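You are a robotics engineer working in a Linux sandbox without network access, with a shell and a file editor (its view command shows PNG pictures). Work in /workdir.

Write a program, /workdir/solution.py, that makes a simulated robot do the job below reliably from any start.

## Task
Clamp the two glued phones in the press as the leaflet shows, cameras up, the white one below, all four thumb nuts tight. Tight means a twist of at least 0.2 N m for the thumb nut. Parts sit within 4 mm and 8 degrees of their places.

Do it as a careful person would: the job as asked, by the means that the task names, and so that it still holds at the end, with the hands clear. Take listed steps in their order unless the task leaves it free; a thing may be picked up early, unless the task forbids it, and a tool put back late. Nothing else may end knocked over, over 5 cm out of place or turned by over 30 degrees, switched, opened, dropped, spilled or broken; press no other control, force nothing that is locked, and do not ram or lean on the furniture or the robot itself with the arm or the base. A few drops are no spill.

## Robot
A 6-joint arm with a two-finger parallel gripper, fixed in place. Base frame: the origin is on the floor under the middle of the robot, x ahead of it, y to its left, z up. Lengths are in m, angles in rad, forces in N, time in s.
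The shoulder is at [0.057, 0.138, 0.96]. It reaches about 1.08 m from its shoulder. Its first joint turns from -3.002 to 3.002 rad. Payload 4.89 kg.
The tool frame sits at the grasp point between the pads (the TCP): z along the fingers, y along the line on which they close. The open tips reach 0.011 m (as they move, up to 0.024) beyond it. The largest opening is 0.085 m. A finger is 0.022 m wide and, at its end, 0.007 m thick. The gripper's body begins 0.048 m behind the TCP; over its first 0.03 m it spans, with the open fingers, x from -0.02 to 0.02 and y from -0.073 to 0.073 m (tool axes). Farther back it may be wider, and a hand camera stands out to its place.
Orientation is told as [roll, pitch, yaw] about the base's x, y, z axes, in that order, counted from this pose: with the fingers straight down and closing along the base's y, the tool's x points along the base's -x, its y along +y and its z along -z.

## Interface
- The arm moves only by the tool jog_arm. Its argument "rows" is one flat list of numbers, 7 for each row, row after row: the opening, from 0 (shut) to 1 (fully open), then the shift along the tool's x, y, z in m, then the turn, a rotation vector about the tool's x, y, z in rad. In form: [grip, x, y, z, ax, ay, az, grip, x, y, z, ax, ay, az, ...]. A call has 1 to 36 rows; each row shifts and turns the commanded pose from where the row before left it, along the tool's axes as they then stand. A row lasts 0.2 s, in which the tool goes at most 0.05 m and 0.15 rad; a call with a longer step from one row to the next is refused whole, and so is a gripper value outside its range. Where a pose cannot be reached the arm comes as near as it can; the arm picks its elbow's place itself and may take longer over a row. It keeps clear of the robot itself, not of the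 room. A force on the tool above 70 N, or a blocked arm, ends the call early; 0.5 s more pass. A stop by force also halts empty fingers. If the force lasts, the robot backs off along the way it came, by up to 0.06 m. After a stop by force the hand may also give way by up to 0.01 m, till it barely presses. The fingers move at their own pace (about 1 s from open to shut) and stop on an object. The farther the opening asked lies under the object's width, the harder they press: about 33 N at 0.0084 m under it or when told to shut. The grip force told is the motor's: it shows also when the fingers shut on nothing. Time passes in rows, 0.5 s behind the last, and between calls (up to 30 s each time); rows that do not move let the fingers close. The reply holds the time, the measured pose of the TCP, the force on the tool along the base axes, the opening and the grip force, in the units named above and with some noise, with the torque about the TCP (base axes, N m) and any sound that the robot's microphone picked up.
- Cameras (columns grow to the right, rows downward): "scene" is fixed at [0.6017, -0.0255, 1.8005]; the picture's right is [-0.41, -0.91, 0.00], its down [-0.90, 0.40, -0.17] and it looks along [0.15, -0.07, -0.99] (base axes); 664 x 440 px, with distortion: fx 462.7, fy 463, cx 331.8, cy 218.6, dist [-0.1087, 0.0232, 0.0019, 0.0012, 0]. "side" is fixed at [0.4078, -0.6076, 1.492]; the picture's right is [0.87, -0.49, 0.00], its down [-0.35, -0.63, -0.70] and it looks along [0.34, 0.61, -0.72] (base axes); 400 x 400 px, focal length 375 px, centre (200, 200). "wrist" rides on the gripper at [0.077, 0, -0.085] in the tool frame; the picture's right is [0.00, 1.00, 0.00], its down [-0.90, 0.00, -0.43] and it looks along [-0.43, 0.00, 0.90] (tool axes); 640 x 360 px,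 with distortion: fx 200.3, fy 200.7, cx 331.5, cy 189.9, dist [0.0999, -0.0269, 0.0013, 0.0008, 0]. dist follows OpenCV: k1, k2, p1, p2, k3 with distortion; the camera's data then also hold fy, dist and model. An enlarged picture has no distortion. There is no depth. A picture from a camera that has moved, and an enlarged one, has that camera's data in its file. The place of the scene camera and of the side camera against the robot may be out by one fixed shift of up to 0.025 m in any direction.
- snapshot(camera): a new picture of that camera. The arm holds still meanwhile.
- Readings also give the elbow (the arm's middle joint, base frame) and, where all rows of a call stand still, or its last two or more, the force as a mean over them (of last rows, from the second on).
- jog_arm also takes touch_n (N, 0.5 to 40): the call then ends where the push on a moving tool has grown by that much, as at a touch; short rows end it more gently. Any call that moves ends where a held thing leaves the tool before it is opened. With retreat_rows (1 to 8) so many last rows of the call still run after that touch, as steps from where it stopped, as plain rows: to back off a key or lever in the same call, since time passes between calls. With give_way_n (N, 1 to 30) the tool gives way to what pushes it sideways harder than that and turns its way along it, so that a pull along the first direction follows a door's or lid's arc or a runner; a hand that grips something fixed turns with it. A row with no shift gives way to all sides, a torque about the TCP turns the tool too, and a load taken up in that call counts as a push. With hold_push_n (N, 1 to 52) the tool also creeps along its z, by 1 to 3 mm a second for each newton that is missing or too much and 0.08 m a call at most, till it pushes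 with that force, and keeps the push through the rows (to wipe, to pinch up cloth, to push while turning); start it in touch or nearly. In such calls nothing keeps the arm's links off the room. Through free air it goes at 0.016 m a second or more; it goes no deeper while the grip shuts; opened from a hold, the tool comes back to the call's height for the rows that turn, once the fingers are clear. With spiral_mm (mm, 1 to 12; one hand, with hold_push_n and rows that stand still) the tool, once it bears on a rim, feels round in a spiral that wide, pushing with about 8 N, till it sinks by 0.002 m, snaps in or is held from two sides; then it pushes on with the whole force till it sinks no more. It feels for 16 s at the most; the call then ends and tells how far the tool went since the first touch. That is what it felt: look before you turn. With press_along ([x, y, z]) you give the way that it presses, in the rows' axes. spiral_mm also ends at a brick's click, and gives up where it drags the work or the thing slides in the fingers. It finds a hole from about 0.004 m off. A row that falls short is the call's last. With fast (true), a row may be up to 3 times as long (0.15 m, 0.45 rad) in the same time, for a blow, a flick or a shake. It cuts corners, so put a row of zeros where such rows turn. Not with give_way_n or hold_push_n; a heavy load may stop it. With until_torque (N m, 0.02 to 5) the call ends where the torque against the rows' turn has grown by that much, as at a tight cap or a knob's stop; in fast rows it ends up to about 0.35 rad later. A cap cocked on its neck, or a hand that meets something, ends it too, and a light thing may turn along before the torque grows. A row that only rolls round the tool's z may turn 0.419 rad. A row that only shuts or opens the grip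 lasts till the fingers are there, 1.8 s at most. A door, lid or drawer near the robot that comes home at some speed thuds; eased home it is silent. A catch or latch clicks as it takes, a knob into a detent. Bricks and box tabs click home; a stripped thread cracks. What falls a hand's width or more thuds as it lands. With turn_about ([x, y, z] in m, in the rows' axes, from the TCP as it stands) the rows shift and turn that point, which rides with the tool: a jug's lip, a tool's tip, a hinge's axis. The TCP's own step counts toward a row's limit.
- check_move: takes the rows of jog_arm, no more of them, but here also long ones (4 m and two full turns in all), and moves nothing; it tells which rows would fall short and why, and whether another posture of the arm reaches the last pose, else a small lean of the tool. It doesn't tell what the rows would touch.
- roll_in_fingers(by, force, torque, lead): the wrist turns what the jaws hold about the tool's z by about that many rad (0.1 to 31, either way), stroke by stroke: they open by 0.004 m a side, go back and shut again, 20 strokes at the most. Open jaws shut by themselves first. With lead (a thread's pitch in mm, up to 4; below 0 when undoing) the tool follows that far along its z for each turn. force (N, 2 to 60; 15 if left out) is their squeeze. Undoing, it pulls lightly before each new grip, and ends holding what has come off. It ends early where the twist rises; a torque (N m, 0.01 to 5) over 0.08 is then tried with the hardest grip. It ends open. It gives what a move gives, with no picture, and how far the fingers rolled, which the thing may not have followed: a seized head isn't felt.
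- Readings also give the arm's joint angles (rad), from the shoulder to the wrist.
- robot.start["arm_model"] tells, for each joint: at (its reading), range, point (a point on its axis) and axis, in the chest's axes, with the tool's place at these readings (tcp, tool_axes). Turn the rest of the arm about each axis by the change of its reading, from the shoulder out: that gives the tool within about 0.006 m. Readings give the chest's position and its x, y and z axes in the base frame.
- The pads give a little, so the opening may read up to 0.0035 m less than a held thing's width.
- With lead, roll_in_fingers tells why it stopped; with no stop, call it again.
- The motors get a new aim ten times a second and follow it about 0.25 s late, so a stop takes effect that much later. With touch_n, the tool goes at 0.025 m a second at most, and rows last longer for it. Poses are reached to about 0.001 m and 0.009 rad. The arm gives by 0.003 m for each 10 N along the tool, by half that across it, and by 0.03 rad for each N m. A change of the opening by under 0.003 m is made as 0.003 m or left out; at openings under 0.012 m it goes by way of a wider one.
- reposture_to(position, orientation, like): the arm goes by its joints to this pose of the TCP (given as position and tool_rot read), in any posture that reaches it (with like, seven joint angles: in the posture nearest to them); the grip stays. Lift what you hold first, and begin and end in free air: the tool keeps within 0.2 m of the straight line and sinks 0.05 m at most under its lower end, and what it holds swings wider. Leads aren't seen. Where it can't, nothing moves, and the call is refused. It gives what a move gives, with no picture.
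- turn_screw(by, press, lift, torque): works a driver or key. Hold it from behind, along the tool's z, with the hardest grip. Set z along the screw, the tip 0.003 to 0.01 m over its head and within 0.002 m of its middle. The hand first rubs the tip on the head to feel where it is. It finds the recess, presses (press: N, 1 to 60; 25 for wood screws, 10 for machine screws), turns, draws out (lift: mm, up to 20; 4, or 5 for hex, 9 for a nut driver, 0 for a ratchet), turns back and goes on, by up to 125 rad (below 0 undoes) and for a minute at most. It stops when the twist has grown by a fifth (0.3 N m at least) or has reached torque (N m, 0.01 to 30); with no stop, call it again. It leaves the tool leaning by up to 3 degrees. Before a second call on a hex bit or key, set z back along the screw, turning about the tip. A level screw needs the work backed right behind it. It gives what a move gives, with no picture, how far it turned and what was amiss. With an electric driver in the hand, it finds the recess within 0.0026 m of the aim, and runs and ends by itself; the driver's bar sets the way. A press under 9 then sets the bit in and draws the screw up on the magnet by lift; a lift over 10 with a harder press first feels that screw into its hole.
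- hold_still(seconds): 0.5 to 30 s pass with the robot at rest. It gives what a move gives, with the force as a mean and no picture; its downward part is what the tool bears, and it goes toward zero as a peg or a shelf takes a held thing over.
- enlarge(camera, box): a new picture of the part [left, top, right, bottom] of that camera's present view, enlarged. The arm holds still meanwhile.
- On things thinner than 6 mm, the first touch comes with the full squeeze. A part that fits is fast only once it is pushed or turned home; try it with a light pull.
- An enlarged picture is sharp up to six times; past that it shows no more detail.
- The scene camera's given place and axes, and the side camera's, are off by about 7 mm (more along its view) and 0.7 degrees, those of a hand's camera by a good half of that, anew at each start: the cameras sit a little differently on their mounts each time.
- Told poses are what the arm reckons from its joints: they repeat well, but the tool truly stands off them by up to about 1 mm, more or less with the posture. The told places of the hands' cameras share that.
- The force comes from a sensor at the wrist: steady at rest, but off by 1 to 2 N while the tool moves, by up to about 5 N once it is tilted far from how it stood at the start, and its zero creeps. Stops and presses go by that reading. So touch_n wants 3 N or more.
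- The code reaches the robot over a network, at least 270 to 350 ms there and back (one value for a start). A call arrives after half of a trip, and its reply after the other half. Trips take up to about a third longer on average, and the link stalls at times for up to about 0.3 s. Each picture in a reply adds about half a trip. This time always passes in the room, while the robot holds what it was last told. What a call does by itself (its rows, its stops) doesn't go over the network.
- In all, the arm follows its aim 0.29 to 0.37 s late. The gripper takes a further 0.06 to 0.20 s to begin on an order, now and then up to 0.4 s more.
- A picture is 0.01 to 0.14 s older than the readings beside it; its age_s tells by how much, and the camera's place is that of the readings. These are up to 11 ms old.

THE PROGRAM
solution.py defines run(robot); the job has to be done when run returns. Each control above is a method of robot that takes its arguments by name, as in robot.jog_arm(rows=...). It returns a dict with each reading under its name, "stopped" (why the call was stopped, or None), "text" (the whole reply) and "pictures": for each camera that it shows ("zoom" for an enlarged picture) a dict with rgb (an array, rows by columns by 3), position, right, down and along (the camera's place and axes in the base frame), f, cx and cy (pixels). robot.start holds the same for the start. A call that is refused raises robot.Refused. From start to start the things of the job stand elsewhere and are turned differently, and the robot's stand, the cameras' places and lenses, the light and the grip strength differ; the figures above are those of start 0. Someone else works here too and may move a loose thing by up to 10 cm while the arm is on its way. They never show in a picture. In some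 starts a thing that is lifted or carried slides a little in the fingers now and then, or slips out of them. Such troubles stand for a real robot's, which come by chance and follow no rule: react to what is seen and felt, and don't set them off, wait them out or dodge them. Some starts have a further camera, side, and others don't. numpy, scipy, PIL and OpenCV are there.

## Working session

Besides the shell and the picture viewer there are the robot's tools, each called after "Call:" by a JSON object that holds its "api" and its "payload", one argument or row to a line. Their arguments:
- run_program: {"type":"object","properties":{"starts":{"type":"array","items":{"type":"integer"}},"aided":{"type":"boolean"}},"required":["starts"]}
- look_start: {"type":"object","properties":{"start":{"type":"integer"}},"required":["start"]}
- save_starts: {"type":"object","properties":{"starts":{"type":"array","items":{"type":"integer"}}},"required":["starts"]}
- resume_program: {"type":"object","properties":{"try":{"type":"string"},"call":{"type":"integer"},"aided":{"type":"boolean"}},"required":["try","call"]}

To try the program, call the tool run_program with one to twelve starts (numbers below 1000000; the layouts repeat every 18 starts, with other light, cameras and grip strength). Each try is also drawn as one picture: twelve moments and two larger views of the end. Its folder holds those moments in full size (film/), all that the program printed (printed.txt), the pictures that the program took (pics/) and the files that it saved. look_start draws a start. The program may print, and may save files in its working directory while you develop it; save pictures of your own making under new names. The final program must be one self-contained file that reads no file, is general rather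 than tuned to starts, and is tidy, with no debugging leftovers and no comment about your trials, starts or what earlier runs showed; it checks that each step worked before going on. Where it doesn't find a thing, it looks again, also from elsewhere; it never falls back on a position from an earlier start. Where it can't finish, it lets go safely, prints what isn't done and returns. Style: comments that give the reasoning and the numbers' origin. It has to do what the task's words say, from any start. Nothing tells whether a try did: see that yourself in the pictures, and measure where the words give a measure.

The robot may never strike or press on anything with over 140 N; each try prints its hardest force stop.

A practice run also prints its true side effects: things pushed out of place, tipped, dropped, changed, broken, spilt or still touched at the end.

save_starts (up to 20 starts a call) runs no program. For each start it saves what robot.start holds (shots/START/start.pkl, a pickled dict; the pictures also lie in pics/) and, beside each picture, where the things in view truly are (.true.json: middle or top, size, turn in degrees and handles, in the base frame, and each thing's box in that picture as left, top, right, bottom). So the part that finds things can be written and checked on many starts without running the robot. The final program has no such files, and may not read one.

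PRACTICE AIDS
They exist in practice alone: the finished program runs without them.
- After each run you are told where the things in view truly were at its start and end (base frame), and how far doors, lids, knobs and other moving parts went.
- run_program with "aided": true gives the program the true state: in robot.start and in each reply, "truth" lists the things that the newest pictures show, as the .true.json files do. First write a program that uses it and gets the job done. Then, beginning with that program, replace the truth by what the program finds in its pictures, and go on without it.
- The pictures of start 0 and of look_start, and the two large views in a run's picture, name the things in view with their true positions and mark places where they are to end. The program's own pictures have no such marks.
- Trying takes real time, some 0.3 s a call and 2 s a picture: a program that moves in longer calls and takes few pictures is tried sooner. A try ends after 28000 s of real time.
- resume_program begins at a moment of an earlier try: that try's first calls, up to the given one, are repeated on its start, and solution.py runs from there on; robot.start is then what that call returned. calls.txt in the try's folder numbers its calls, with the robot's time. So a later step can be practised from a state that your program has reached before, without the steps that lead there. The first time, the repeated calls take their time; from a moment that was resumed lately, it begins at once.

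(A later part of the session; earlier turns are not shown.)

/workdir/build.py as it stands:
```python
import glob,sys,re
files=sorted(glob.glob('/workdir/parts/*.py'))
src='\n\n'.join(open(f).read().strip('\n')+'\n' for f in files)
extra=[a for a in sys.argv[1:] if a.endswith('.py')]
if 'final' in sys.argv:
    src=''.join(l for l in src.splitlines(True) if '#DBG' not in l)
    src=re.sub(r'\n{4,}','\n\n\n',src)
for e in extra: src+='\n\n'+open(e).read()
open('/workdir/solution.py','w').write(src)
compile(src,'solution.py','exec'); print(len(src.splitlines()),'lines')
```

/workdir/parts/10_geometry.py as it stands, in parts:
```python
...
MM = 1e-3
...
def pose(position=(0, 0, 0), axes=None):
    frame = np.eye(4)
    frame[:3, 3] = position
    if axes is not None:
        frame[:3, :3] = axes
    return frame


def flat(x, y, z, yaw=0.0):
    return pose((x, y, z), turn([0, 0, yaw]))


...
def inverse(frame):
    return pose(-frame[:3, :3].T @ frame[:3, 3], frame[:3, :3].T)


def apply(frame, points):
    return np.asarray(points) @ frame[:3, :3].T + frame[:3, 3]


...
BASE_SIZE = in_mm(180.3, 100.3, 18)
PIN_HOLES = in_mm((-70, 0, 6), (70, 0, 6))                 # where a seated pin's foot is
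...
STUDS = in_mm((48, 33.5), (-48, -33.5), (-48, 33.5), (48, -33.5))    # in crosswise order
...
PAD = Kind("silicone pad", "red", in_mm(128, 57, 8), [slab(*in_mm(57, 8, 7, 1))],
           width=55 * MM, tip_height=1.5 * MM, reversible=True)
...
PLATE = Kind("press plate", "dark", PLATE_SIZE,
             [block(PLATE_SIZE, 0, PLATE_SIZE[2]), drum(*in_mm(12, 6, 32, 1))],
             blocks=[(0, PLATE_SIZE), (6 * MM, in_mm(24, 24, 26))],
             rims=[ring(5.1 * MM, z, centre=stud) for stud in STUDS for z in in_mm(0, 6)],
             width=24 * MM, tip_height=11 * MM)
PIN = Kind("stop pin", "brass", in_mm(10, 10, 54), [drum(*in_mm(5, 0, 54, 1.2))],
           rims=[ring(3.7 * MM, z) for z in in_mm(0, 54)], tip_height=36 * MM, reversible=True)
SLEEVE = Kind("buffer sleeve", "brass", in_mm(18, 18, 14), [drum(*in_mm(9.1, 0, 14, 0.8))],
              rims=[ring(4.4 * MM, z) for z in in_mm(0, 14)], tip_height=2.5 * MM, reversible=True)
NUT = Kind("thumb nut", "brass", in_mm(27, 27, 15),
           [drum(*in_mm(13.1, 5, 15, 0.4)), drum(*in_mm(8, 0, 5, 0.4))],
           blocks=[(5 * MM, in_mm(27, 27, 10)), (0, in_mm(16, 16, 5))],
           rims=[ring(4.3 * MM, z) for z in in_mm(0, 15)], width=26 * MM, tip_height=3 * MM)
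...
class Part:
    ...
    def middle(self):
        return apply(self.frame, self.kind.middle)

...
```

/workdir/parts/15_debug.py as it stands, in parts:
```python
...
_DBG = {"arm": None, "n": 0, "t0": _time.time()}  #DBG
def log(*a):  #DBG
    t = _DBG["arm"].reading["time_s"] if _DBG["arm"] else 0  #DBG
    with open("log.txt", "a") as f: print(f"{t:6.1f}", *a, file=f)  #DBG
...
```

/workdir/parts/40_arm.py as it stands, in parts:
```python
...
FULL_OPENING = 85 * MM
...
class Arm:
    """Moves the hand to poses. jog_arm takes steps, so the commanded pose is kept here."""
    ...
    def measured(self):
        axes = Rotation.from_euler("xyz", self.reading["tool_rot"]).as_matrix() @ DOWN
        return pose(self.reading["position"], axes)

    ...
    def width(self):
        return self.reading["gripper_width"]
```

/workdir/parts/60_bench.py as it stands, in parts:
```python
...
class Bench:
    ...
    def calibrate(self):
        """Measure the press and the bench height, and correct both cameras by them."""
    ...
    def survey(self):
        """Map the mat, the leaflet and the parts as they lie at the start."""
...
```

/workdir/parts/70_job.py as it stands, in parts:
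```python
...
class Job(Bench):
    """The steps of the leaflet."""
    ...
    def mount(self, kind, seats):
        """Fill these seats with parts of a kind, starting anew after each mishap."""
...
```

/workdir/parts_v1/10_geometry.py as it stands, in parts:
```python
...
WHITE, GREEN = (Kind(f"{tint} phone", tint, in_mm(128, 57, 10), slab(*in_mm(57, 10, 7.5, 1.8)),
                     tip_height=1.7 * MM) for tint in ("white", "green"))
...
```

View /workdir/runs/014_start12/film.png

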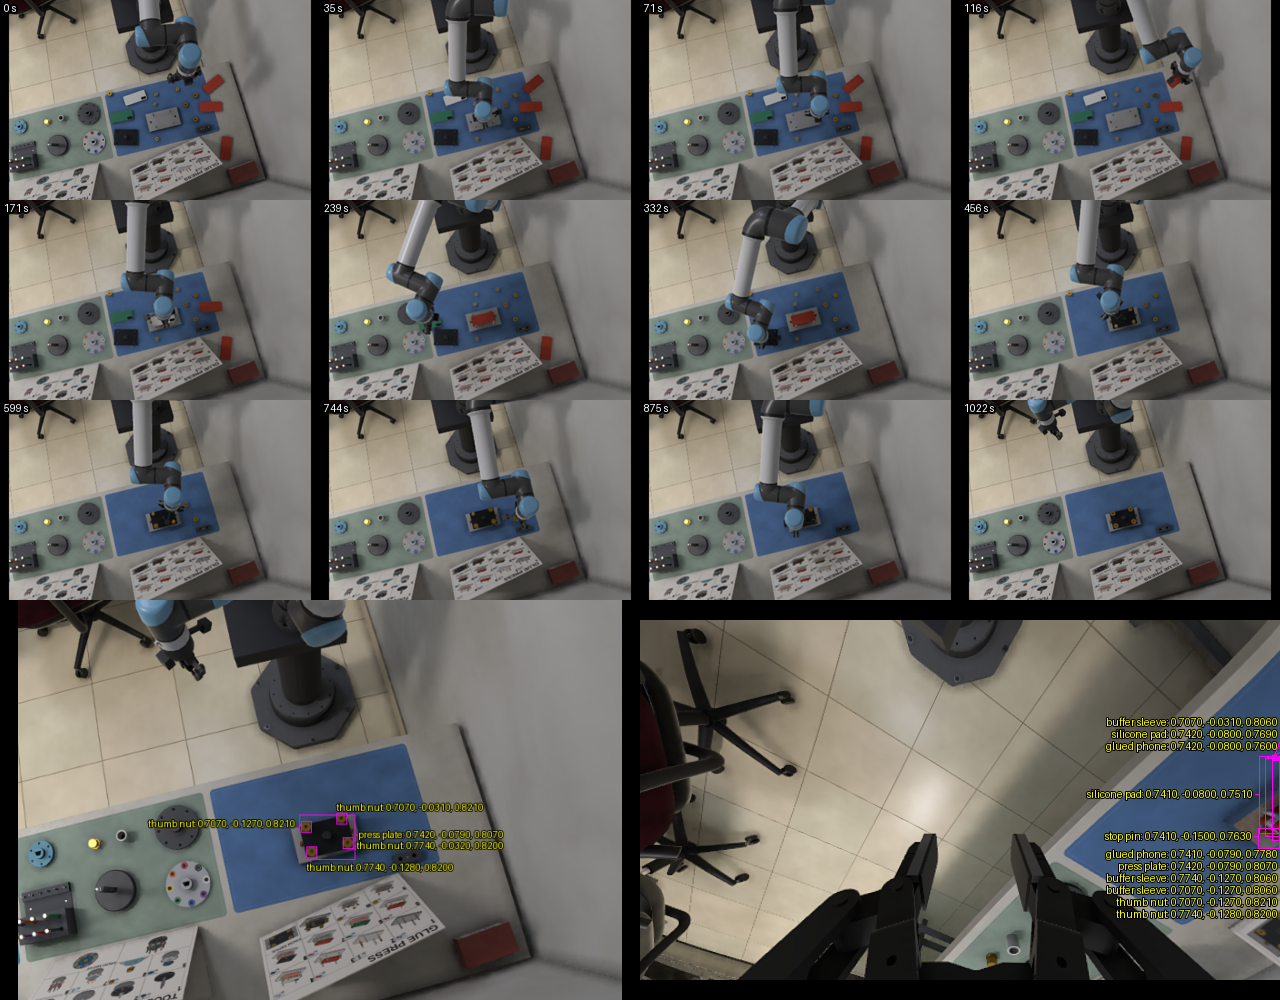

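```bash
cd /workdir && cat > xchaos.py <<'EOF'
# practice only: drop the held part at random moments
_CH = {"left": None, "n": 0, "rng": None}
_P_DROP, _MAX_DROPS, _ROWS = 0.33, 5, (4, 50)
_send, _pick_up = Arm.send, Job.pick_up
def _chaos_pick_up(self, part, grasp, approach):
    rng = _CH["rng"]
    _CH["left"] = None
    if _CH["n"] < _MAX_DROPS and rng.random() < (_P_DROP if not part.strayed else 0.1) * (2 if part.kind in (NUT, PLATE, WHITE, GREEN) else 1):
        _CH["left"] = int(rng.integers(*_ROWS))
    return _pick_up(self, part, grasp, approach)
def _chaos_send(self, poses, last_opening=None, **guards):
    job = _DBG["job"]
    if job.held is None or _CH["left"] is None or not poses or "until_torque" in guards or "hold_push_n" in guards:
        if "until_torque" in guards: _CH["left"] = None
        return _send(self, poses, last_opening, **guards)
    if _CH["left"] >= len(poses):
        _CH["left"] -= len(poses)
        return _send(self, poses, last_opening, **guards)
    k, _CH["left"] = _CH["left"], None
    stopped = _send(self, poses[:k], None, **guards) if k else None
    if stopped: return stopped
    _CH["n"] += 1
    was = self.opening
    log("CHAOS drop", job.held.kind.name, np.round(apply(inverse(job.press) @ self.measured(), job.held.middle()) / MM))
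    self.opening = min(self.width() + 8 * MM, FULL_OPENING)
    # the part leaves while the hand moves on; a small tilt of the hand makes it tumble a little
    _send(self, poses[k:k + 1] + poses[k:k + 1] * 3, None)
    _send(self, [], was)
    return "the held thing left the tool"
Arm.send, Job.pick_up = _chaos_send, _chaos_pick_up
def _assemble(self):
    _CH["rng"] = np.random.default_rng(int(self.robot.start["pictures"]["scene"]["rgb"].astype(np.int64).sum()) + _SEED)
    self.calibrate()
    self.survey()
    self.mount(PIN, [self.press @ pose(hole) for hole in PIN_HOLES])
    height = BASE_SIZE[2]
    for kind in (PAD, WHITE, PAD, GREEN, PAD, PLATE):
        self.mount(kind, [self.press @ flat(0, 0, height)])
        height += kind.size[2]
    self.mount(SLEEVE, [self.press @ flat(*stud, height) for stud in STUDS])
    _CH["n"] -= 1
    self.mount(NUT, [self.press @ flat(*stud, height + SLEEVE.size[2]) for stud in STUDS[:1]])
Job.assemble = _assemble
_SEED = 0
EOF
python3 build.py xchaos.py
```

```text
1999 lines
```

Call:
{"api": "run_program", "payload": {
  "starts": [0,1,2,6,7,8,9,10,11,13,14,15],
  "aided": true
}}

```text
start 0: the program ran to its end; ended at 948 s after 473 calls; force stops 0; side effects: none; picture: runs/015_start0/film.png
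truly, at the start (base frame, m): silicone pad middle [0.687, 0.254, 0.734], turned 86.0 degrees; glued phone middle [0.688, -0.105, 0.735], turned 82.0 degrees; silicone pad middle [0.792, 0.148, 0.734], turned -90.0 degrees; glued phone middle [0.746, -0.265, 0.735], turned -107.0 degrees; silicone pad middle [0.893, 0.294, 0.734], turned 10.0 degrees; press plate middle [0.94, -0.259, 0.746], turned -59.0 degrees; stop pin middle [0.945, 0.195, 0.761], turned -90.0 degrees; stop pin middle [0.945, 0.155, 0.761], turned -90.0 degrees; buffer sleeve middle [1.078, 0.204, 0.737], turned 178.0 degrees; buffer sleeve middle [0.623, -0.308, 0.737], turned -13.0 degrees; buffer sleeve middle [0.913, 0.099, 0.737], turned -9.0 degrees; buffer sleeve middle [0.712, 0.008, 0.737], turned -59.0 degrees; thumb nut middle [0.643, 0.057, 0.737], turned -98.0 degrees; thumb nut middle [0.625, 0.0, 0.737], turned 107.0 degrees; thumb nut middle [0.925, -0.037, 0.737], turned 130.0 degrees; thumb nut middle [0.661, -0.242, 0.737], turned -171.0 degrees
truly, at the end (base frame, m): silicone pad middle [0.841, -0.029, 0.752], turned 90.0 degrees; glued phone middle [0.84, -0.029, 0.761], turned -90.0 degrees; silicone pad middle [0.84, -0.029, 0.77], turned -90.0 degrees; glued phone middle [0.84, -0.029, 0.779], turned -89.0 degrees; silicone pad middle [0.84, -0.03, 0.788], turned -90.0 degrees; press plate middle [0.839, -0.03, 0.808], turned -90.0 degrees; stop pin middle [0.84, -0.1, 0.763], turned -147.0 degrees; stop pin middle [0.84, 0.04, 0.763], turned -90.0 degrees; buffer sleeve middle [0.807, -0.078, 0.806], turned 176.0 degrees; buffer sleeve middle [0.873, -0.077, 0.807], turned 17.0 degrees; buffer sleeve middle [0.873, 0.018, 0.807], turned -19.0 degrees; buffer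 sleeve middle [0.806, 0.018, 0.807], turned -60.0 degrees; thumb nut middle [0.643, 0.057, 0.737], turned -98.0 degrees; thumb nut middle [0.625, 0.0, 0.737], turned 107.0 degrees; thumb nut middle [0.925, -0.037, 0.737], turned 130.0 degrees; thumb nut middle [0.661, -0.242, 0.737], turned -171.0 degrees
Not finished: no buffer sleeve is to be found. Left to do: fit 1 x buffer sleeve, fit 4 x thumb nut, tighten 4 x thumb nut.
real 1084 sim 948

start 1: the program ran to its end; ended at 1609 s after 760 calls; force stops 0; side effects: none; picture: runs/015_start1/film.png
truly, at the start (base frame, m): silicone pad middle [0.611, 0.192, 0.734], turned 180.0 degrees; glued phone middle [0.624, -0.224, 0.735], turned -94.0 degrees; silicone pad middle [0.727, 0.151, 0.734], turned -93.0 degrees; glued phone middle [0.72, -0.252, 0.735], turned 97.0 degrees; silicone pad middle [0.737, 0.325, 0.734], turned -173.0 degrees; press plate middle [0.851, -0.265, 0.746], turned -69.0 degrees; stop pin middle [0.895, 0.195, 0.761], turned -90.0 degrees; stop pin middle [0.895, 0.155, 0.761], turned -90.0 degrees; buffer sleeve middle [0.822, 0.132, 0.737], turned 92.0 degrees; buffer sleeve middle [0.582, -0.072, 0.737], turned -141.0 degrees; buffer sleeve middle [0.864, 0.099, 0.737], turned 16.0 degrees; buffer sleeve middle [0.644, 0.121, 0.737], turned 96.0 degrees; thumb nut middle [0.652, -0.01, 0.737], turned 46.0 degrees; thumb nut middle [0.581, 0.27, 0.737], turned 10.0 degrees; thumb nut middle [0.583, 0.066, 0.737], turned -137.0 degrees; thumb nut middle [0.686, -0.115, 0.737], turned -90.0 degrees
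truly, at the end (base frame, m): silicone pad middle [0.789, -0.031, 0.752], turned 90.0 degrees; glued phone middle [0.791, -0.031, 0.761], turned -90.0 degrees; silicone pad middle [0.791, -0.032, 0.77], turned -91.0 degrees; glued phone middle [0.79, -0.031, 0.779], turned -90.0 degrees; silicone pad middle [0.789, -0.03, 0.788], turned -90.0 degrees; press plate middle [0.79, -0.03, 0.808], turned -90.0 degrees; stop pin middle [0.79, -0.101, 0.763], turned -90.0 degrees; stop pin middle [0.79, 0.04, 0.763], turned -90.0 degrees; buffer sleeve middle [0.824, 0.018, 0.807], turned 76.0 degrees; buffer sleeve middle [0.824, -0.078, 0.807], turned -135.0 degrees; buffer sleeve middle [0.757, -0.078, 0.807], turned -3.0 degrees; buffer sleeve middle [0.757, 0.018, 0.807], turned 86.0 degrees; thumb nut middle [0.652, -0.01, 0.737], turned 46.0 degrees; thumb nut middle [0.581, 0.27, 0.737], turned 10.0 degrees; thumb nut middle [0.803, -0.275, 0.741], turned 88.0 degrees; thumb nut middle [0.686, -0.115, 0.737], turned -90.0 degrees
Not finished: a thumb nut could not be brought to its place. Left to do: fit 4 x thumb nut, tighten 4 x thumb nut.
real 1753 sim 1609

start 2: the program ran to its end; ended at 455 s after 225 calls; force stops 0; side effects: none; picture: runs/015_start2/film.png
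truly, at the start (base frame, m): silicone pad middle [0.585, 0.188, 0.734], turned -96.0 degrees; glued phone middle [0.586, -0.179, 0.735], turned -91.0 degrees; silicone pad middle [0.677, 0.196, 0.734], turned -86.0 degrees; glued phone middle [0.674, -0.182, 0.735], turned -101.0 degrees; silicone pad middle [0.733, 0.395, 0.734], turned 0.0 degrees; press plate middle [0.797, -0.226, 0.746], turned -112.0 degrees; stop pin middle [0.845, 0.245, 0.761], turned -90.0 degrees; stop pin middle [0.845, 0.205, 0.761], turned -90.0 degrees; buffer sleeve middle [0.764, 0.225, 0.737], turned -153.0 degrees; buffer sleeve middle [0.748, 0.172, 0.737], turned 53.0 degrees; buffer sleeve middle [0.525, 0.059, 0.737], turned -28.0 degrees; buffer sleeve middle [0.643, 0.06, 0.737], turned -16.0 degrees; thumb nut middle [0.618, -0.013, 0.737], turned 86.0 degrees; thumb nut middle [0.55, -0.049, 0.737], turned -31.0 degrees; thumb nut middle [0.517, -0.116, 0.737], turned 130.0 degrees; thumb nut middle [0.845, -0.076, 0.737], turned -109.0 degrees
truly, at the end (base frame, m): silicone pad middle [0.741, 0.02, 0.752], turned -90.0 degrees; glued phone middle [0.741, 0.02, 0.761], turned -90.0 degrees; silicone pad middle [0.741, 0.02, 0.77], turned -90.0 degrees; glued phone middle [0.741, 0.019, 0.779], turned -90.0 degrees; silicone pad middle [0.652, 0.242, 0.734], turned -90.0 degrees; press plate middle [0.797, -0.226, 0.746], turned -112.0 degrees; stop pin middle [0.74, -0.05, 0.763], turned 174.0 degrees; stop pin middle [0.74, 0.091, 0.763], turned -88.0 degrees; buffer sleeve middle [0.764, 0.225, 0.737], turned -153.0 degrees; buffer sleeve middle [0.748, 0.172, 0.737], turned 53.0 degrees; buffer sleeve middle [0.525, 0.059, 0.737], turned -28.0 degrees; buffer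 sleeve middle [0.643, 0.06, 0.737], turned -16.0 degrees; thumb nut middle [0.618, -0.013, 0.737], turned 86.0 degrees; thumb nut middle [0.55, -0.049, 0.737], turned -31.0 degrees; thumb nut middle [0.517, -0.116, 0.737], turned 130.0 degrees; thumb nut middle [0.845, -0.076, 0.737], turned -109.0 degrees
Not finished: a silicone pad lies where it cannot be gripped. Left to do: fit 1 x silicone pad, fit 1 x press plate, fit 4 x buffer sleeve, fit 4 x thumb nut, tighten 4 x thumb nut.
real 526 sim 455

start 6: the program ran to its end; ended at 861 s after 425 calls; force stops 0; side effects: none; picture: runs/015_start6/film.png
truly, at the start (base frame, m): silicone pad middle [0.556, 0.214, 0.734], turned -57.0 degrees; glued phone middle [0.563, -0.27, 0.735], turned -55.0 degrees; silicone pad middle [0.717, 0.283, 0.734], turned 4.0 degrees; glued phone middle [0.68, -0.205, 0.735], turned -95.0 degrees; silicone pad middle [0.973, 0.25, 0.734], turned 100.0 degrees; press plate middle [0.804, -0.232, 0.746], turned -116.0 degrees; stop pin middle [0.845, 0.195, 0.761], turned -90.0 degrees; stop pin middle [0.845, 0.155, 0.761], turned -90.0 degrees; buffer sleeve middle [0.689, 0.145, 0.737], turned 19.0 degrees; buffer sleeve middle [0.764, 0.091, 0.737], turned 145.0 degrees; buffer sleeve middle [0.567, -0.076, 0.737], turned -54.0 degrees; buffer sleeve middle [0.652, -0.339, 0.737], turned 96.0 degrees; thumb nut middle [0.57, 0.014, 0.737], turned 131.0 degrees; thumb nut middle [0.644, 0.097, 0.737], turned -134.0 degrees; thumb nut middle [0.664, 0.199, 0.737], turned -98.0 degrees; thumb nut middle [0.614, -0.094, 0.737], turned 164.0 degrees
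truly, at the end (base frame, m): silicone pad middle [0.739, -0.03, 0.752], turned -89.0 degrees; glued phone middle [0.74, -0.03, 0.761], turned -90.0 degrees; silicone pad middle [0.741, -0.03, 0.77], turned -90.0 degrees; glued phone middle [0.74, -0.029, 0.779], turned -90.0 degrees; silicone pad middle [0.741, -0.03, 0.788], turned 90.0 degrees; press plate middle [0.741, -0.029, 0.808], turned -90.0 degrees; stop pin middle [0.74, -0.1, 0.763], turned -100.0 degrees; stop pin middle [0.74, 0.04, 0.763], turned -100.0 degrees; buffer sleeve middle [0.707, 0.018, 0.807], turned 9.0 degrees; buffer sleeve middle [0.707, -0.078, 0.807], turned 145.0 degrees; buffer sleeve middle [0.774, -0.078, 0.807], turned -32.0 degrees; buffer sleeve middle [0.774, 0.018, 0.807], turned 122.0 degrees; thumb nut middle [0.57, 0.014, 0.737], turned 131.0 degrees; thumb nut middle [0.644, 0.097, 0.737], turned -134.0 degrees; thumb nut middle [0.664, 0.199, 0.737], turned -98.0 degrees; thumb nut middle [0.614, -0.094, 0.737], turned 164.0 degrees
Not finished: no buffer sleeve is to be found. Left to do: fit 1 x buffer sleeve, fit 4 x thumb nut, tighten 4 x thumb nut.
real 989 sim 861

start 7: the program ran to its end; ended at 528 s after 252 calls; force stops 0; side effects: none; picture: runs/015_start7/film.png
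truly, at the start (base frame, m): silicone pad middle [0.649, 0.269, 0.734], turned -91.0 degrees; glued phone middle [0.61, -0.251, 0.735], turned -2.0 degrees; silicone pad middle [0.728, 0.267, 0.734], turned -87.0 degrees; glued phone middle [0.73, -0.164, 0.735], turned -93.0 degrees; silicone pad middle [0.811, 0.265, 0.734], turned -84.0 degrees; press plate middle [0.85, -0.239, 0.746], turned -1.0 degrees; stop pin middle [0.895, 0.245, 0.761], turned -90.0 degrees; stop pin middle [0.895, 0.205, 0.761], turned -90.0 degrees; buffer sleeve middle [0.894, -0.016, 0.737], turned -78.0 degrees; buffer sleeve middle [0.655, -0.083, 0.737], turned 18.0 degrees; buffer sleeve middle [0.894, 0.152, 0.737], turned -69.0 degrees; buffer sleeve middle [0.559, -0.166, 0.737], turned -90.0 degrees; thumb nut middle [0.665, 0.02, 0.737], turned 23.0 degrees; thumb nut middle [0.799, 0.15, 0.737], turned -44.0 degrees; thumb nut middle [0.591, -0.074, 0.737], turned -164.0 degrees; thumb nut middle [0.825, -0.12, 0.737], turned -145.0 degrees
truly, at the end (base frame, m): silicone pad middle [0.791, 0.02, 0.752], turned -90.0 degrees; glued phone middle [0.786, -0.01, 0.784], turned -75.0 degrees; silicone pad middle [0.728, 0.267, 0.734], turned -87.0 degrees; glued phone middle [0.73, -0.164, 0.735], turned -93.0 degrees; silicone pad middle [0.811, 0.265, 0.734], turned -84.0 degrees; press plate middle [0.85, -0.239, 0.746], turned -1.0 degrees; stop pin middle [0.788, -0.05, 0.763], turned -101.0 degrees; stop pin middle [0.79, 0.09, 0.763], turned -95.0 degrees; buffer sleeve middle [0.894, -0.016, 0.737], turned -78.0 degrees; buffer sleeve middle [0.655, -0.083, 0.737], turned 18.0 degrees; buffer sleeve middle [0.894, 0.152, 0.737], turned -69.0 degrees; buffer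 sleeve middle [0.559, -0.166, 0.737], turned -90.0 degrees; thumb nut middle [0.665, 0.02, 0.737], turned 23.0 degrees; thumb nut middle [0.799, 0.15, 0.737], turned -44.0 degrees; thumb nut middle [0.591, -0.074, 0.737], turned -164.0 degrees; thumb nut middle [0.825, -0.12, 0.737], turned -145.0 degrees
Not finished: no white phone is to be found. Left to do: fit 2 x silicone pad, fit 1 x white phone, fit 1 x green phone, fit 1 x press plate, fit 4 x buffer sleeve, fit 4 x thumb nut, tighten 4 x thumb nut.
real 583 sim 528

start 8: the program ran to its end; ended at 910 s after 429 calls; force stops 0; side effects: none; picture: runs/015_start8/film.png
truly, at the start (base frame, m): silicone pad middle [0.663, 0.301, 0.734], turned -50.0 degrees; glued phone middle [0.514, -0.233, 0.735], turned -107.0 degrees; silicone pad middle [0.868, 0.296, 0.734], turned 72.0 degrees; glued phone middle [0.622, -0.235, 0.735], turned -91.0 degrees; silicone pad middle [0.565, 0.061, 0.734], turned 81.0 degrees; press plate middle [0.743, -0.224, 0.746], turned -120.0 degrees; stop pin middle [0.795, 0.195, 0.761], turned -90.0 degrees; stop pin middle [0.795, 0.155, 0.761], turned -90.0 degrees; buffer sleeve middle [0.656, 0.117, 0.737], turned -95.0 degrees; buffer sleeve middle [0.594, -0.126, 0.737], turned -100.0 degrees; buffer sleeve middle [0.762, 0.086, 0.737], turned 96.0 degrees; buffer sleeve middle [0.704, -0.343, 0.737], turned 134.0 degrees; thumb nut middle [0.674, 0.169, 0.737], turned -145.0 degrees; thumb nut middle [0.489, 0.135, 0.737], turned 14.0 degrees; thumb nut middle [0.492, -0.078, 0.737], turned 26.0 degrees; thumb nut middle [0.58, -0.071, 0.737], turned -76.0 degrees
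truly, at the end (base frame, m): silicone pad middle [0.69, -0.03, 0.77], turned -90.0 degrees; glued phone middle [0.689, -0.03, 0.761], turned -90.0 degrees; silicone pad middle [0.69, -0.03, 0.788], turned 90.0 degrees; glued phone middle [0.69, -0.03, 0.779], turned -90.0 degrees; silicone pad middle [0.691, -0.03, 0.752], turned 90.0 degrees; press plate middle [0.691, -0.03, 0.808], turned -90.0 degrees; stop pin middle [0.69, -0.1, 0.763], turned 124.0 degrees; stop pin middle [0.69, 0.04, 0.763], turned -100.0 degrees; buffer sleeve middle [0.657, 0.018, 0.807], turned -97.0 degrees; buffer sleeve middle [0.723, -0.078, 0.806], turned -99.0 degrees; buffer sleeve middle [0.723, 0.018, 0.806], turned 83.0 degrees; buffer sleeve middle [0.657, -0.078, 0.807], turned 153.0 degrees; thumb nut middle [0.674, 0.169, 0.737], turned -145.0 degrees; thumb nut middle [0.489, 0.135, 0.737], turned 14.0 degrees; thumb nut middle [0.723, -0.078, 0.82], turned -101.0 degrees; thumb nut middle [0.58, -0.071, 0.737], turned -76.0 degrees
The phones are clamped and all four nuts are tight.
real 1246 sim 910

start 9: the program ran to its end; ended at 445 s after 224 calls; force stops 0; side effects: none; picture: runs/015_start9/film.png
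truly, at the start (base frame, m): silicone pad middle [0.626, 0.199, 0.734], turned -172.0 degrees; glued phone middle [0.592, -0.373, 0.735], turned -87.0 degrees; silicone pad middle [0.67, 0.075, 0.734], turned -88.0 degrees; glued phone middle [0.688, -0.321, 0.735], turned -87.0 degrees; silicone pad middle [0.767, 0.062, 0.734], turned -98.0 degrees; press plate middle [0.803, -0.332, 0.746], turned -2.0 degrees; stop pin middle [0.845, 0.095, 0.761], turned -90.0 degrees; stop pin middle [0.845, 0.055, 0.761], turned -90.0 degrees; buffer sleeve middle [0.545, 0.018, 0.737], turned 30.0 degrees; buffer sleeve middle [0.555, -0.05, 0.737], turned 89.0 degrees; buffer sleeve middle [0.596, 0.013, 0.737], turned -163.0 degrees; buffer sleeve middle [0.608, 0.124, 0.737], turned -112.0 degrees; thumb nut middle [0.596, -0.173, 0.737], turned -25.0 degrees; thumb nut middle [0.592, -0.255, 0.737], turned 22.0 degrees; thumb nut middle [0.616, -0.077, 0.737], turned 52.0 degrees; thumb nut middle [0.523, -0.101, 0.737], turned 122.0 degrees
truly, at the end (base frame, m): silicone pad middle [0.741, -0.129, 0.752], turned 90.0 degrees; glued phone middle [0.741, -0.13, 0.761], turned -90.0 degrees; silicone pad middle [0.741, -0.129, 0.77], turned -90.0 degrees; glued phone middle [0.741, -0.129, 0.779], turned -90.0 degrees; silicone pad middle [0.741, -0.129, 0.788], turned -90.0 degrees; press plate middle [0.739, -0.13, 0.808], turned 90.0 degrees; stop pin middle [0.74, -0.2, 0.763], turned 6.0 degrees; stop pin middle [0.74, -0.06, 0.763], turned -100.0 degrees; buffer sleeve middle [0.545, 0.018, 0.737], turned 30.0 degrees; buffer sleeve middle [0.555, -0.05, 0.737], turned 89.0 degrees; buffer sleeve middle [0.596, 0.013, 0.737], turned -163.0 degrees; buffer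 sleeve middle [0.608, 0.124, 0.737], turned -112.0 degrees; thumb nut middle [0.596, -0.173, 0.737], turned -25.0 degrees; thumb nut middle [0.592, -0.255, 0.737], turned 22.0 degrees; thumb nut middle [0.616, -0.077, 0.737], turned 52.0 degrees; thumb nut middle [0.523, -0.101, 0.737], turned 122.0 degrees
Not finished: a press plate lies where it cannot be gripped. Left to do: fit 1 x press plate, fit 4 x buffer sleeve, fit 4 x thumb nut, tighten 4 x thumb nut.
real 512 sim 445

start 10: the program ran to its end; ended at 711 s after 356 calls; force stops 0; side effects: none; picture: runs/015_start10/film.png
truly, at the start (base frame, m): silicone pad middle [0.635, 0.233, 0.734], turned -101.0 degrees; glued phone middle [0.62, -0.289, 0.735], turned 71.0 degrees; silicone pad middle [0.726, 0.164, 0.734], turned -89.0 degrees; glued phone middle [0.713, -0.321, 0.735], turned -91.0 degrees; silicone pad middle [0.813, 0.144, 0.734], turned -88.0 degrees; press plate middle [0.829, -0.307, 0.746], turned 97.0 degrees; stop pin middle [0.895, 0.145, 0.761], turned -90.0 degrees; stop pin middle [0.895, 0.105, 0.761], turned -90.0 degrees; buffer sleeve middle [0.878, -0.113, 0.737], turned 47.0 degrees; buffer sleeve middle [0.604, -0.19, 0.737], turned -84.0 degrees; buffer sleeve middle [0.627, -0.083, 0.737], turned -54.0 degrees; buffer sleeve middle [0.622, -0.026, 0.737], turned -85.0 degrees; thumb nut middle [0.676, -0.03, 0.737], turned -8.0 degrees; thumb nut middle [0.639, 0.127, 0.737], turned -138.0 degrees; thumb nut middle [0.584, 0.114, 0.737], turned -156.0 degrees; thumb nut middle [0.655, -0.137, 0.737], turned 136.0 degrees
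truly, at the end (base frame, m): silicone pad middle [0.789, -0.079, 0.752], turned -90.0 degrees; glued phone middle [0.789, -0.078, 0.761], turned -90.0 degrees; silicone pad middle [0.789, -0.077, 0.77], turned -90.0 degrees; glued phone middle [0.789, -0.08, 0.779], turned -90.0 degrees; silicone pad middle [0.791, -0.08, 0.787], turned -90.0 degrees; press plate middle [0.79, -0.079, 0.807], turned 90.0 degrees; stop pin middle [0.79, -0.15, 0.763], turned 138.0 degrees; stop pin middle [0.79, -0.008, 0.763], turned -91.0 degrees; buffer sleeve middle [0.756, -0.128, 0.807], turned 52.0 degrees; buffer sleeve middle [0.823, -0.032, 0.806], turned -66.0 degrees; buffer sleeve middle [0.756, -0.032, 0.807], turned -16.0 degrees; buffer sleeve middle [0.824, -0.128, 0.806], turned -90.0 degrees; thumb nut middle [0.676, -0.03, 0.737], turned -8.0 degrees; thumb nut middle [0.639, 0.127, 0.737], turned -138.0 degrees; thumb nut middle [0.823, -0.128, 0.82], turned 89.0 degrees; thumb nut middle [0.655, -0.137, 0.737], turned 136.0 degrees
The phones are clamped and all four nuts are tight.
real 985 sim 711

start 11: the program ran to its end; ended at 1011 s after 465 calls; force stops 0; side effects: none; picture: runs/015_start11/film.png
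truly, at the start (base frame, m): silicone pad middle [0.512, 0.187, 0.734], turned 100.0 degrees; glued phone middle [0.54, -0.239, 0.735], turned 81.0 degrees; silicone pad middle [0.625, 0.192, 0.734], turned -97.0 degrees; glued phone middle [0.635, -0.232, 0.735], turned -89.0 degrees; silicone pad middle [0.858, 0.31, 0.734], turned -25.0 degrees; press plate middle [0.745, -0.235, 0.746], turned -82.0 degrees; stop pin middle [0.795, 0.195, 0.761], turned -90.0 degrees; stop pin middle [0.795, 0.155, 0.761], turned -90.0 degrees; buffer sleeve middle [0.779, -0.095, 0.737], turned -113.0 degrees; buffer sleeve middle [0.811, -0.024, 0.737], turned -14.0 degrees; buffer sleeve middle [0.772, 0.001, 0.737], turned 102.0 degrees; buffer sleeve middle [0.529, 0.017, 0.737], turned 150.0 degrees; thumb nut middle [0.574, -0.009, 0.737], turned -170.0 degrees; thumb nut middle [0.707, 0.156, 0.737], turned -175.0 degrees; thumb nut middle [0.474, -0.038, 0.737], turned -1.0 degrees; thumb nut middle [0.572, -0.103, 0.737], turned 74.0 degrees
truly, at the end (base frame, m): silicone pad middle [0.691, -0.03, 0.752], turned 90.0 degrees; glued phone middle [0.689, -0.027, 0.761], turned -90.0 degrees; silicone pad middle [0.691, -0.029, 0.77], turned -90.0 degrees; glued phone middle [0.691, -0.03, 0.779], turned -90.0 degrees; silicone pad middle [0.69, -0.029, 0.788], turned 90.0 degrees; press plate middle [0.552, -0.193, 0.746], turned -90.0 degrees; stop pin middle [0.69, -0.1, 0.763], turned -90.0 degrees; stop pin middle [0.69, 0.042, 0.763], turned -101.0 degrees; buffer sleeve middle [0.779, -0.095, 0.737], turned -113.0 degrees; buffer sleeve middle [0.811, -0.024, 0.737], turned -14.0 degrees; buffer sleeve middle [0.772, 0.001, 0.737], turned 102.0 degrees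; buffer sleeve middle [0.529, 0.017, 0.737], turned 150.0 degrees; thumb nut middle [0.574, -0.009, 0.737], turned -170.0 degrees; thumb nut middle [0.707, 0.156, 0.737], turned -175.0 degrees; thumb nut middle [0.474, -0.038, 0.737], turned -1.0 degrees; thumb nut middle [0.572, -0.103, 0.737], turned 74.0 degrees
Not finished: a press plate could not be brought to its place. Left to do: fit 1 x press plate, fit 4 x buffer sleeve, fit 4 x thumb nut, tighten 4 x thumb nut.
real 1095 sim 1011

start 13: the program ran to its end; ended at 656 s after 342 calls; force stops 0; side effects: none; picture: runs/015_start13/film.png
truly, at the start (base frame, m): silicone pad middle [0.58, 0.175, 0.734], turned -92.0 degrees; glued phone middle [0.576, -0.148, 0.735], turned -102.0 degrees; silicone pad middle [0.677, 0.171, 0.734], turned -91.0 degrees; glued phone middle [0.685, -0.243, 0.735], turned -85.0 degrees; silicone pad middle [0.764, 0.175, 0.734], turned -88.0 degrees; press plate middle [0.808, -0.263, 0.746], turned -84.0 degrees; stop pin middle [0.845, 0.195, 0.761], turned -90.0 degrees; stop pin middle [0.845, 0.155, 0.761], turned -90.0 degrees; buffer sleeve middle [0.904, 0.274, 0.737], turned -127.0 degrees; buffer sleeve middle [0.734, 0.291, 0.737], turned -9.0 degrees; buffer sleeve middle [0.643, -0.045, 0.737], turned -63.0 degrees; buffer sleeve middle [0.853, 0.105, 0.737], turned -19.0 degrees; thumb nut middle [0.514, 0.155, 0.737], turned 162.0 degrees; thumb nut middle [0.572, -0.016, 0.737], turned -11.0 degrees; thumb nut middle [0.642, 0.007, 0.737], turned 87.0 degrees; thumb nut middle [0.833, 0.05, 0.737], turned -165.0 degrees
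truly, at the end (base frame, m): silicone pad middle [0.74, -0.03, 0.752], turned -90.0 degrees; glued phone middle [0.74, -0.03, 0.761], turned -90.0 degrees; silicone pad middle [0.74, -0.031, 0.77], turned -90.0 degrees; glued phone middle [0.74, -0.03, 0.779], turned -90.0 degrees; silicone pad middle [0.741, -0.03, 0.788], turned -90.0 degrees; press plate middle [0.74, -0.03, 0.808], turned -90.0 degrees; stop pin middle [0.74, -0.1, 0.763], turned -90.0 degrees; stop pin middle [0.74, 0.04, 0.763], turned -100.0 degrees; buffer sleeve middle [0.707, -0.078, 0.807], turned -155.0 degrees; buffer sleeve middle [0.707, 0.018, 0.808], turned -32.0 degrees; buffer sleeve middle [0.774, -0.078, 0.806], turned -64.0 degrees; buffer sleeve middle [0.774, 0.018, 0.806], turned -32.0 degrees; thumb nut middle [0.773, -0.078, 0.82], turned -70.0 degrees; thumb nut middle [0.572, -0.016, 0.737], turned -11.0 degrees; thumb nut middle [0.642, 0.007, 0.737], turned 87.0 degrees; thumb nut middle [0.833, 0.05, 0.737], turned -165.0 degrees
The phones are clamped and all four nuts are tight.
real 962 sim 656

start 14: the program ran to its end; ended at 1368 s after 573 calls; force stops 0; side effects: none; picture: runs/015_start14/film.png
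truly, at the start (base frame, m): silicone pad middle [0.692, 0.066, 0.734], turned -95.0 degrees; glued phone middle [0.662, -0.303, 0.735], turned 126.0 degrees; silicone pad middle [0.82, 0.052, 0.734], turned -91.0 degrees; glued phone middle [0.768, -0.321, 0.735], turned -89.0 degrees; silicone pad middle [0.907, 0.214, 0.734], turned -169.0 degrees; press plate middle [0.874, -0.376, 0.746], turned -85.0 degrees; stop pin middle [0.945, 0.095, 0.761], turned -90.0 degrees; stop pin middle [0.945, 0.055, 0.761], turned -90.0 degrees; buffer sleeve middle [0.933, -0.142, 0.737], turned 60.0 degrees; buffer sleeve middle [0.614, -0.037, 0.737], turned 114.0 degrees; buffer sleeve middle [0.777, 0.192, 0.737], turned 24.0 degrees; buffer sleeve middle [0.966, -0.429, 0.737], turned 106.0 degrees; thumb nut middle [0.693, -0.066, 0.737], turned -81.0 degrees; thumb nut middle [0.739, -0.191, 0.737], turned -133.0 degrees; thumb nut middle [0.689, -0.125, 0.737], turned -125.0 degrees; thumb nut middle [0.685, -0.182, 0.737], turned 113.0 degrees
truly, at the end (base frame, m): silicone pad middle [0.841, -0.129, 0.752], turned -89.0 degrees; glued phone middle [0.84, -0.131, 0.761], turned -89.0 degrees; silicone pad middle [0.84, -0.13, 0.77], turned -89.0 degrees; glued phone middle [0.84, -0.133, 0.779], turned -89.0 degrees; silicone pad middle [0.84, -0.132, 0.788], turned 91.0 degrees; press plate middle [0.84, -0.131, 0.808], turned -90.0 degrees; stop pin middle [0.841, -0.201, 0.763], turned -89.0 degrees; stop pin middle [0.84, -0.06, 0.763], turned -91.0 degrees; buffer sleeve middle [0.874, -0.082, 0.807], turned 64.0 degrees; buffer sleeve middle [0.875, -0.178, 0.807], turned 105.0 degrees; buffer sleeve middle [0.807, -0.082, 0.807], turned 15.0 degrees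; buffer sleeve middle [0.808, -0.178, 0.806], turned 101.0 degrees; thumb nut middle [0.755, -0.384, 0.737], turned -22.0 degrees; thumb nut middle [0.739, -0.191, 0.737], turned -133.0 degrees; thumb nut middle [0.875, -0.178, 0.825], turned 24.0 degrees; thumb nut middle [0.685, -0.182, 0.737], turned 113.0 degrees
Not finished: a thumb nut could not be brought to its place. Left to do: fit 4 x thumb nut, tighten 4 x thumb nut.
real 1989 sim 1368

start 15: the program ran to its end; ended at 801 s after 363 calls; force stops 0; side effects: none; picture: runs/015_start15/film.png
truly, at the start (base frame, m): silicone pad middle [0.585, 0.253, 0.734], turned -92.0 degrees; glued phone middle [0.559, -0.207, 0.735], turned -83.0 degrees; silicone pad middle [0.669, 0.22, 0.734], turned -88.0 degrees; glued phone middle [0.642, -0.214, 0.735], turned -93.0 degrees; silicone pad middle [0.762, 0.247, 0.734], turned -74.0 degrees; press plate middle [0.787, -0.17, 0.746], turned -104.0 degrees; stop pin middle [0.845, 0.245, 0.761], turned -90.0 degrees; stop pin middle [0.845, 0.205, 0.761], turned -90.0 degrees; buffer sleeve middle [0.581, 0.154, 0.737], turned 109.0 degrees; buffer sleeve middle [0.712, -0.293, 0.737], turned -103.0 degrees; buffer sleeve middle [0.512, 0.284, 0.737], turned 73.0 degrees; buffer sleeve middle [0.788, 0.141, 0.737], turned -161.0 degrees; thumb nut middle [0.549, 0.03, 0.737], turned 163.0 degrees; thumb nut middle [0.569, -0.074, 0.737], turned -99.0 degrees; thumb nut middle [0.614, 0.107, 0.737], turned -98.0 degrees; thumb nut middle [0.518, -0.087, 0.737], turned 2.0 degrees
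truly, at the end (base frame, m): silicone pad middle [0.742, 0.02, 0.752], turned -90.0 degrees; glued phone middle [0.741, 0.017, 0.761], turned -90.0 degrees; silicone pad middle [0.669, 0.22, 0.734], turned -88.0 degrees; glued phone middle [0.642, -0.214, 0.735], turned -93.0 degrees; silicone pad middle [0.762, 0.247, 0.734], turned -74.0 degrees; press plate middle [0.787, -0.17, 0.746], turned -104.0 degrees; stop pin middle [0.741, -0.052, 0.763], turned -169.0 degrees; stop pin middle [0.742, 0.09, 0.763], turned -90.0 degrees; buffer sleeve middle [0.581, 0.154, 0.737], turned 109.0 degrees; buffer sleeve middle [0.712, -0.293, 0.737], turned -103.0 degrees; buffer sleeve middle [0.512, 0.284, 0.737], turned 73.0 degrees; buffer sleeve middle [0.788, 0.141, 0.737], turned -161.0 degrees; thumb nut middle [0.549, 0.03, 0.737], turned 163.0 degrees; thumb nut middle [0.569, -0.074, 0.737], turned -99.0 degrees; thumb nut middle [0.614, 0.107, 0.737], turned -98.0 degrees; thumb nut middle [0.518, -0.087, 0.737], turned 2.0 degrees
Not finished: a white phone could not be brought to its place. Left to do: fit 2 x silicone pad, fit 1 x white phone, fit 1 x green phone, fit 1 x press plate, fit 4 x buffer sleeve, fit 4 x thumb nut, tighten 4 x thumb nut.
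real 905 sim 801
```

```bash
cd /workdir; cat > ev.sh <<'EOF'
#!/bin/bash
# ev.sh run start [max] : events of a try
grep -E "CHAOS|LOST|examined|spiral|blocked|shove|set aside|go stopped|go failed|undo|spots|fell|none|insert short ([4-9]|[1-9][0-9])|pull.*False|confirm 0.[0-2]|poke|straighten|pin check" runs/$1_start$2/log.txt | cut -c1-${4:-150} | head -${3:-40}
EOF
chmod +x ev.sh; for s in 0 6; do echo "--- $s"; ./ev.sh 015 $s 26; done
```

```text
--- 0
  92.0 CHAOS drop stop pin [-223.   97.  148.]
  95.3 go stopped: the held thing left the tool 0.0
  95.3 LOST stop pin 0.0 [-223.8   96.5  185.4] [ 126.9 -127.4   -0.3] 
 119.5 examined stop pin [-224.   96.] score 0.86 at [-225.6  129.4   17.5] lean 58 s010 TRUTH off [1. 0. 0.] tilt 121
 279.4 examined green phone [235. -94.] score 0.86 at [234.4 -94.6   6.1] lean 6 s023 TRUTH off [0. 1. 1.] tilt 0
 293.1 LOST green phone 0.0483 [234.1 -95.8  27.8] [ 26.8 176.7  11. ] stopped in row 1: the held thing left the tool; the commande
 319.5 examined green phone [235. -93.] score 0.79 at [236.8 -87.6   5.8] lean 6 s024 TRUTH off [0. 1. 0.] tilt 0
 332.7 LOST green phone 0.0487 [217.7 -82.4  28. ] [ 26.5 176.7  10.3] 
 360.5 examined green phone [237. -86.] score 0.89 at [167.7 -49.5   5.8] lean 6 s025 TRUTH off [0. 1. 0.] tilt 0
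 385.1 examined green phone [168. -50.] score 0.81 at [167.4 -49.7   6.2] lean 6 s026 TRUTH off [-0.  1.  1.] tilt 0
 398.5 LOST green phone 0.0464 [167.9 -50.7  28.4] [ 27.6 176.5  10.8] 
 426.6 examined green phone [168. -48.] score 0.80 at [170.  -42.3   7. ] lean 8 s027 TRUTH off [-1.  1.  2.] tilt 0
 444.6 LOST green phone 0.0487 [170.  -43.7  27.5] [-170.6   26.4   -2. ] 
 466.8 examined green phone [170. -41.] score 0.83 at [172.6 -33.3   6.6] lean 6 s028 TRUTH off [-1.  1.  1.] tilt 0
 479.9 LOST green phone 0.0464 [172.4 -34.3  28.5] [ 27.4 176.5  10.3] 
 508.0 examined green phone [173. -32.] score 0.81 at [175.2 -25.7   5.9] lean 2 s029 TRUTH off [-0.  0.  1.] tilt 0
 538.4 insert short 47.5 stopped in row 4: the force on the tool changed by [-0.6, 0.5, 0.1] 0.0567
 550.5 insert short 47.5 stopped in row 4: the force on the tool changed by [0.5, 0.3, -1.2] 0.0567
 562.7 insert short 48.1 stopped in row 4: the force on the tool changed by [-0.1, -0.1, 0.6] 0.0567
 732.3 CHAOS drop buffer sleeve [ 48. -33.  89.]
 735.6 insert short 12.0  [0.0, 0.3, 5.9] 0.0084
 735.6 LOST buffer sleeve 0.0084 [ 48.  -42.4 108.8] [-107.2  107.1   33.7] 
 761.2 examined buffer sleeve [ 48. -33.] score 0.00 at [ 48.5 -33.1  76.3] lean 0 s052 TRUTH off [ 0. -0.  0.] tilt 0
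 768.0   spots [[53.0, -19.0], [52.0, -22.0]]
 791.6 examined buffer sleeve [ 0. 30.] score 0.00 at [ 48.7 -33.3  76.2] lean 1 s053 TRUTH off [ 0. -0. -0.] tilt 0
 816.8 examined buffer sleeve [  -0. -140.] score 0.00 at [ 48.5 -33.   76.8] lean 2 s054 TRUTH off [1. 0. 0.] tilt 0
--- 6
 131.2 CHAOS drop silicone pad [ -0.  -1. 101.]
 134.7 LOST silicone pad 0.0464 [  0.5  -0.8 118.6] [ 1.799e+02  1.000e-01 -4.000e-01] 
 157.5 examined silicone pad [-0. -1.] score 0.83 at [ 0.7 -0.7 22. ] lean 0 s014 TRUTH off [ 1. -1.  0.] tilt 0
 157.5 fell into its seat
 260.8 examined green phone [175. -60.] score 0.72 at [ 156.8 -153.1    8.7] lean 8 s023 TRUTH off [ 0. -1.  4.] tilt 0
 286.3 examined green phone [ 157. -153.] score 0.82 at [ 156.8 -152.6    5.6] lean 1 s024 TRUTH off [ 1. -1.  1.] tilt 0
 317.8   best of 190: none
 322.3   best of 190: none
 322.3   best of 38: none
 322.3   best of 190: none
 322.3   best of 38: none
 322.3   best of 190: none
 322.3   best of 38: none
 322.3   best of 190: none
 322.3 shove 0.07 1
 334.4 shoved None [1.7, 0.9, 4.0]
 366.1 CHAOS drop silicone pad [-0.  0. 83.]
 369.6 insert short 21.1  [0.2, 0.2, 0.2] 0.046
 369.6 LOST silicone pad 0.046 [-9.4  0.9 96.9] [ 1.000e-01  1.799e+02 -1.000e-01] 
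 397.0 examined silicone pad [-0.  1.] score 0.92 at [ 0.5  0.9 57.9] lean 0 s030 TRUTH off [ 1. -1. -0.] tilt 0
 397.0 fell into its seat
 412.8 CHAOS drop press plate [203.  64. 128.]
 416.4 go stopped: the held thing left the tool 0.0152
 416.4 LOST press plate 0.0152 [168.7  53.1 160.4] [ 5.510e+01  1.713e+02 -1.000e-01] 
 443.7 examined press plate [169.  53.] score 0.93 at [176.5  54.6   4.3] lean 0 s033 TRUTH off [ 0. -1.  1.] tilt 0
 552.5 CHAOS drop buffer sleeve [ 50.   1. 132.]
```

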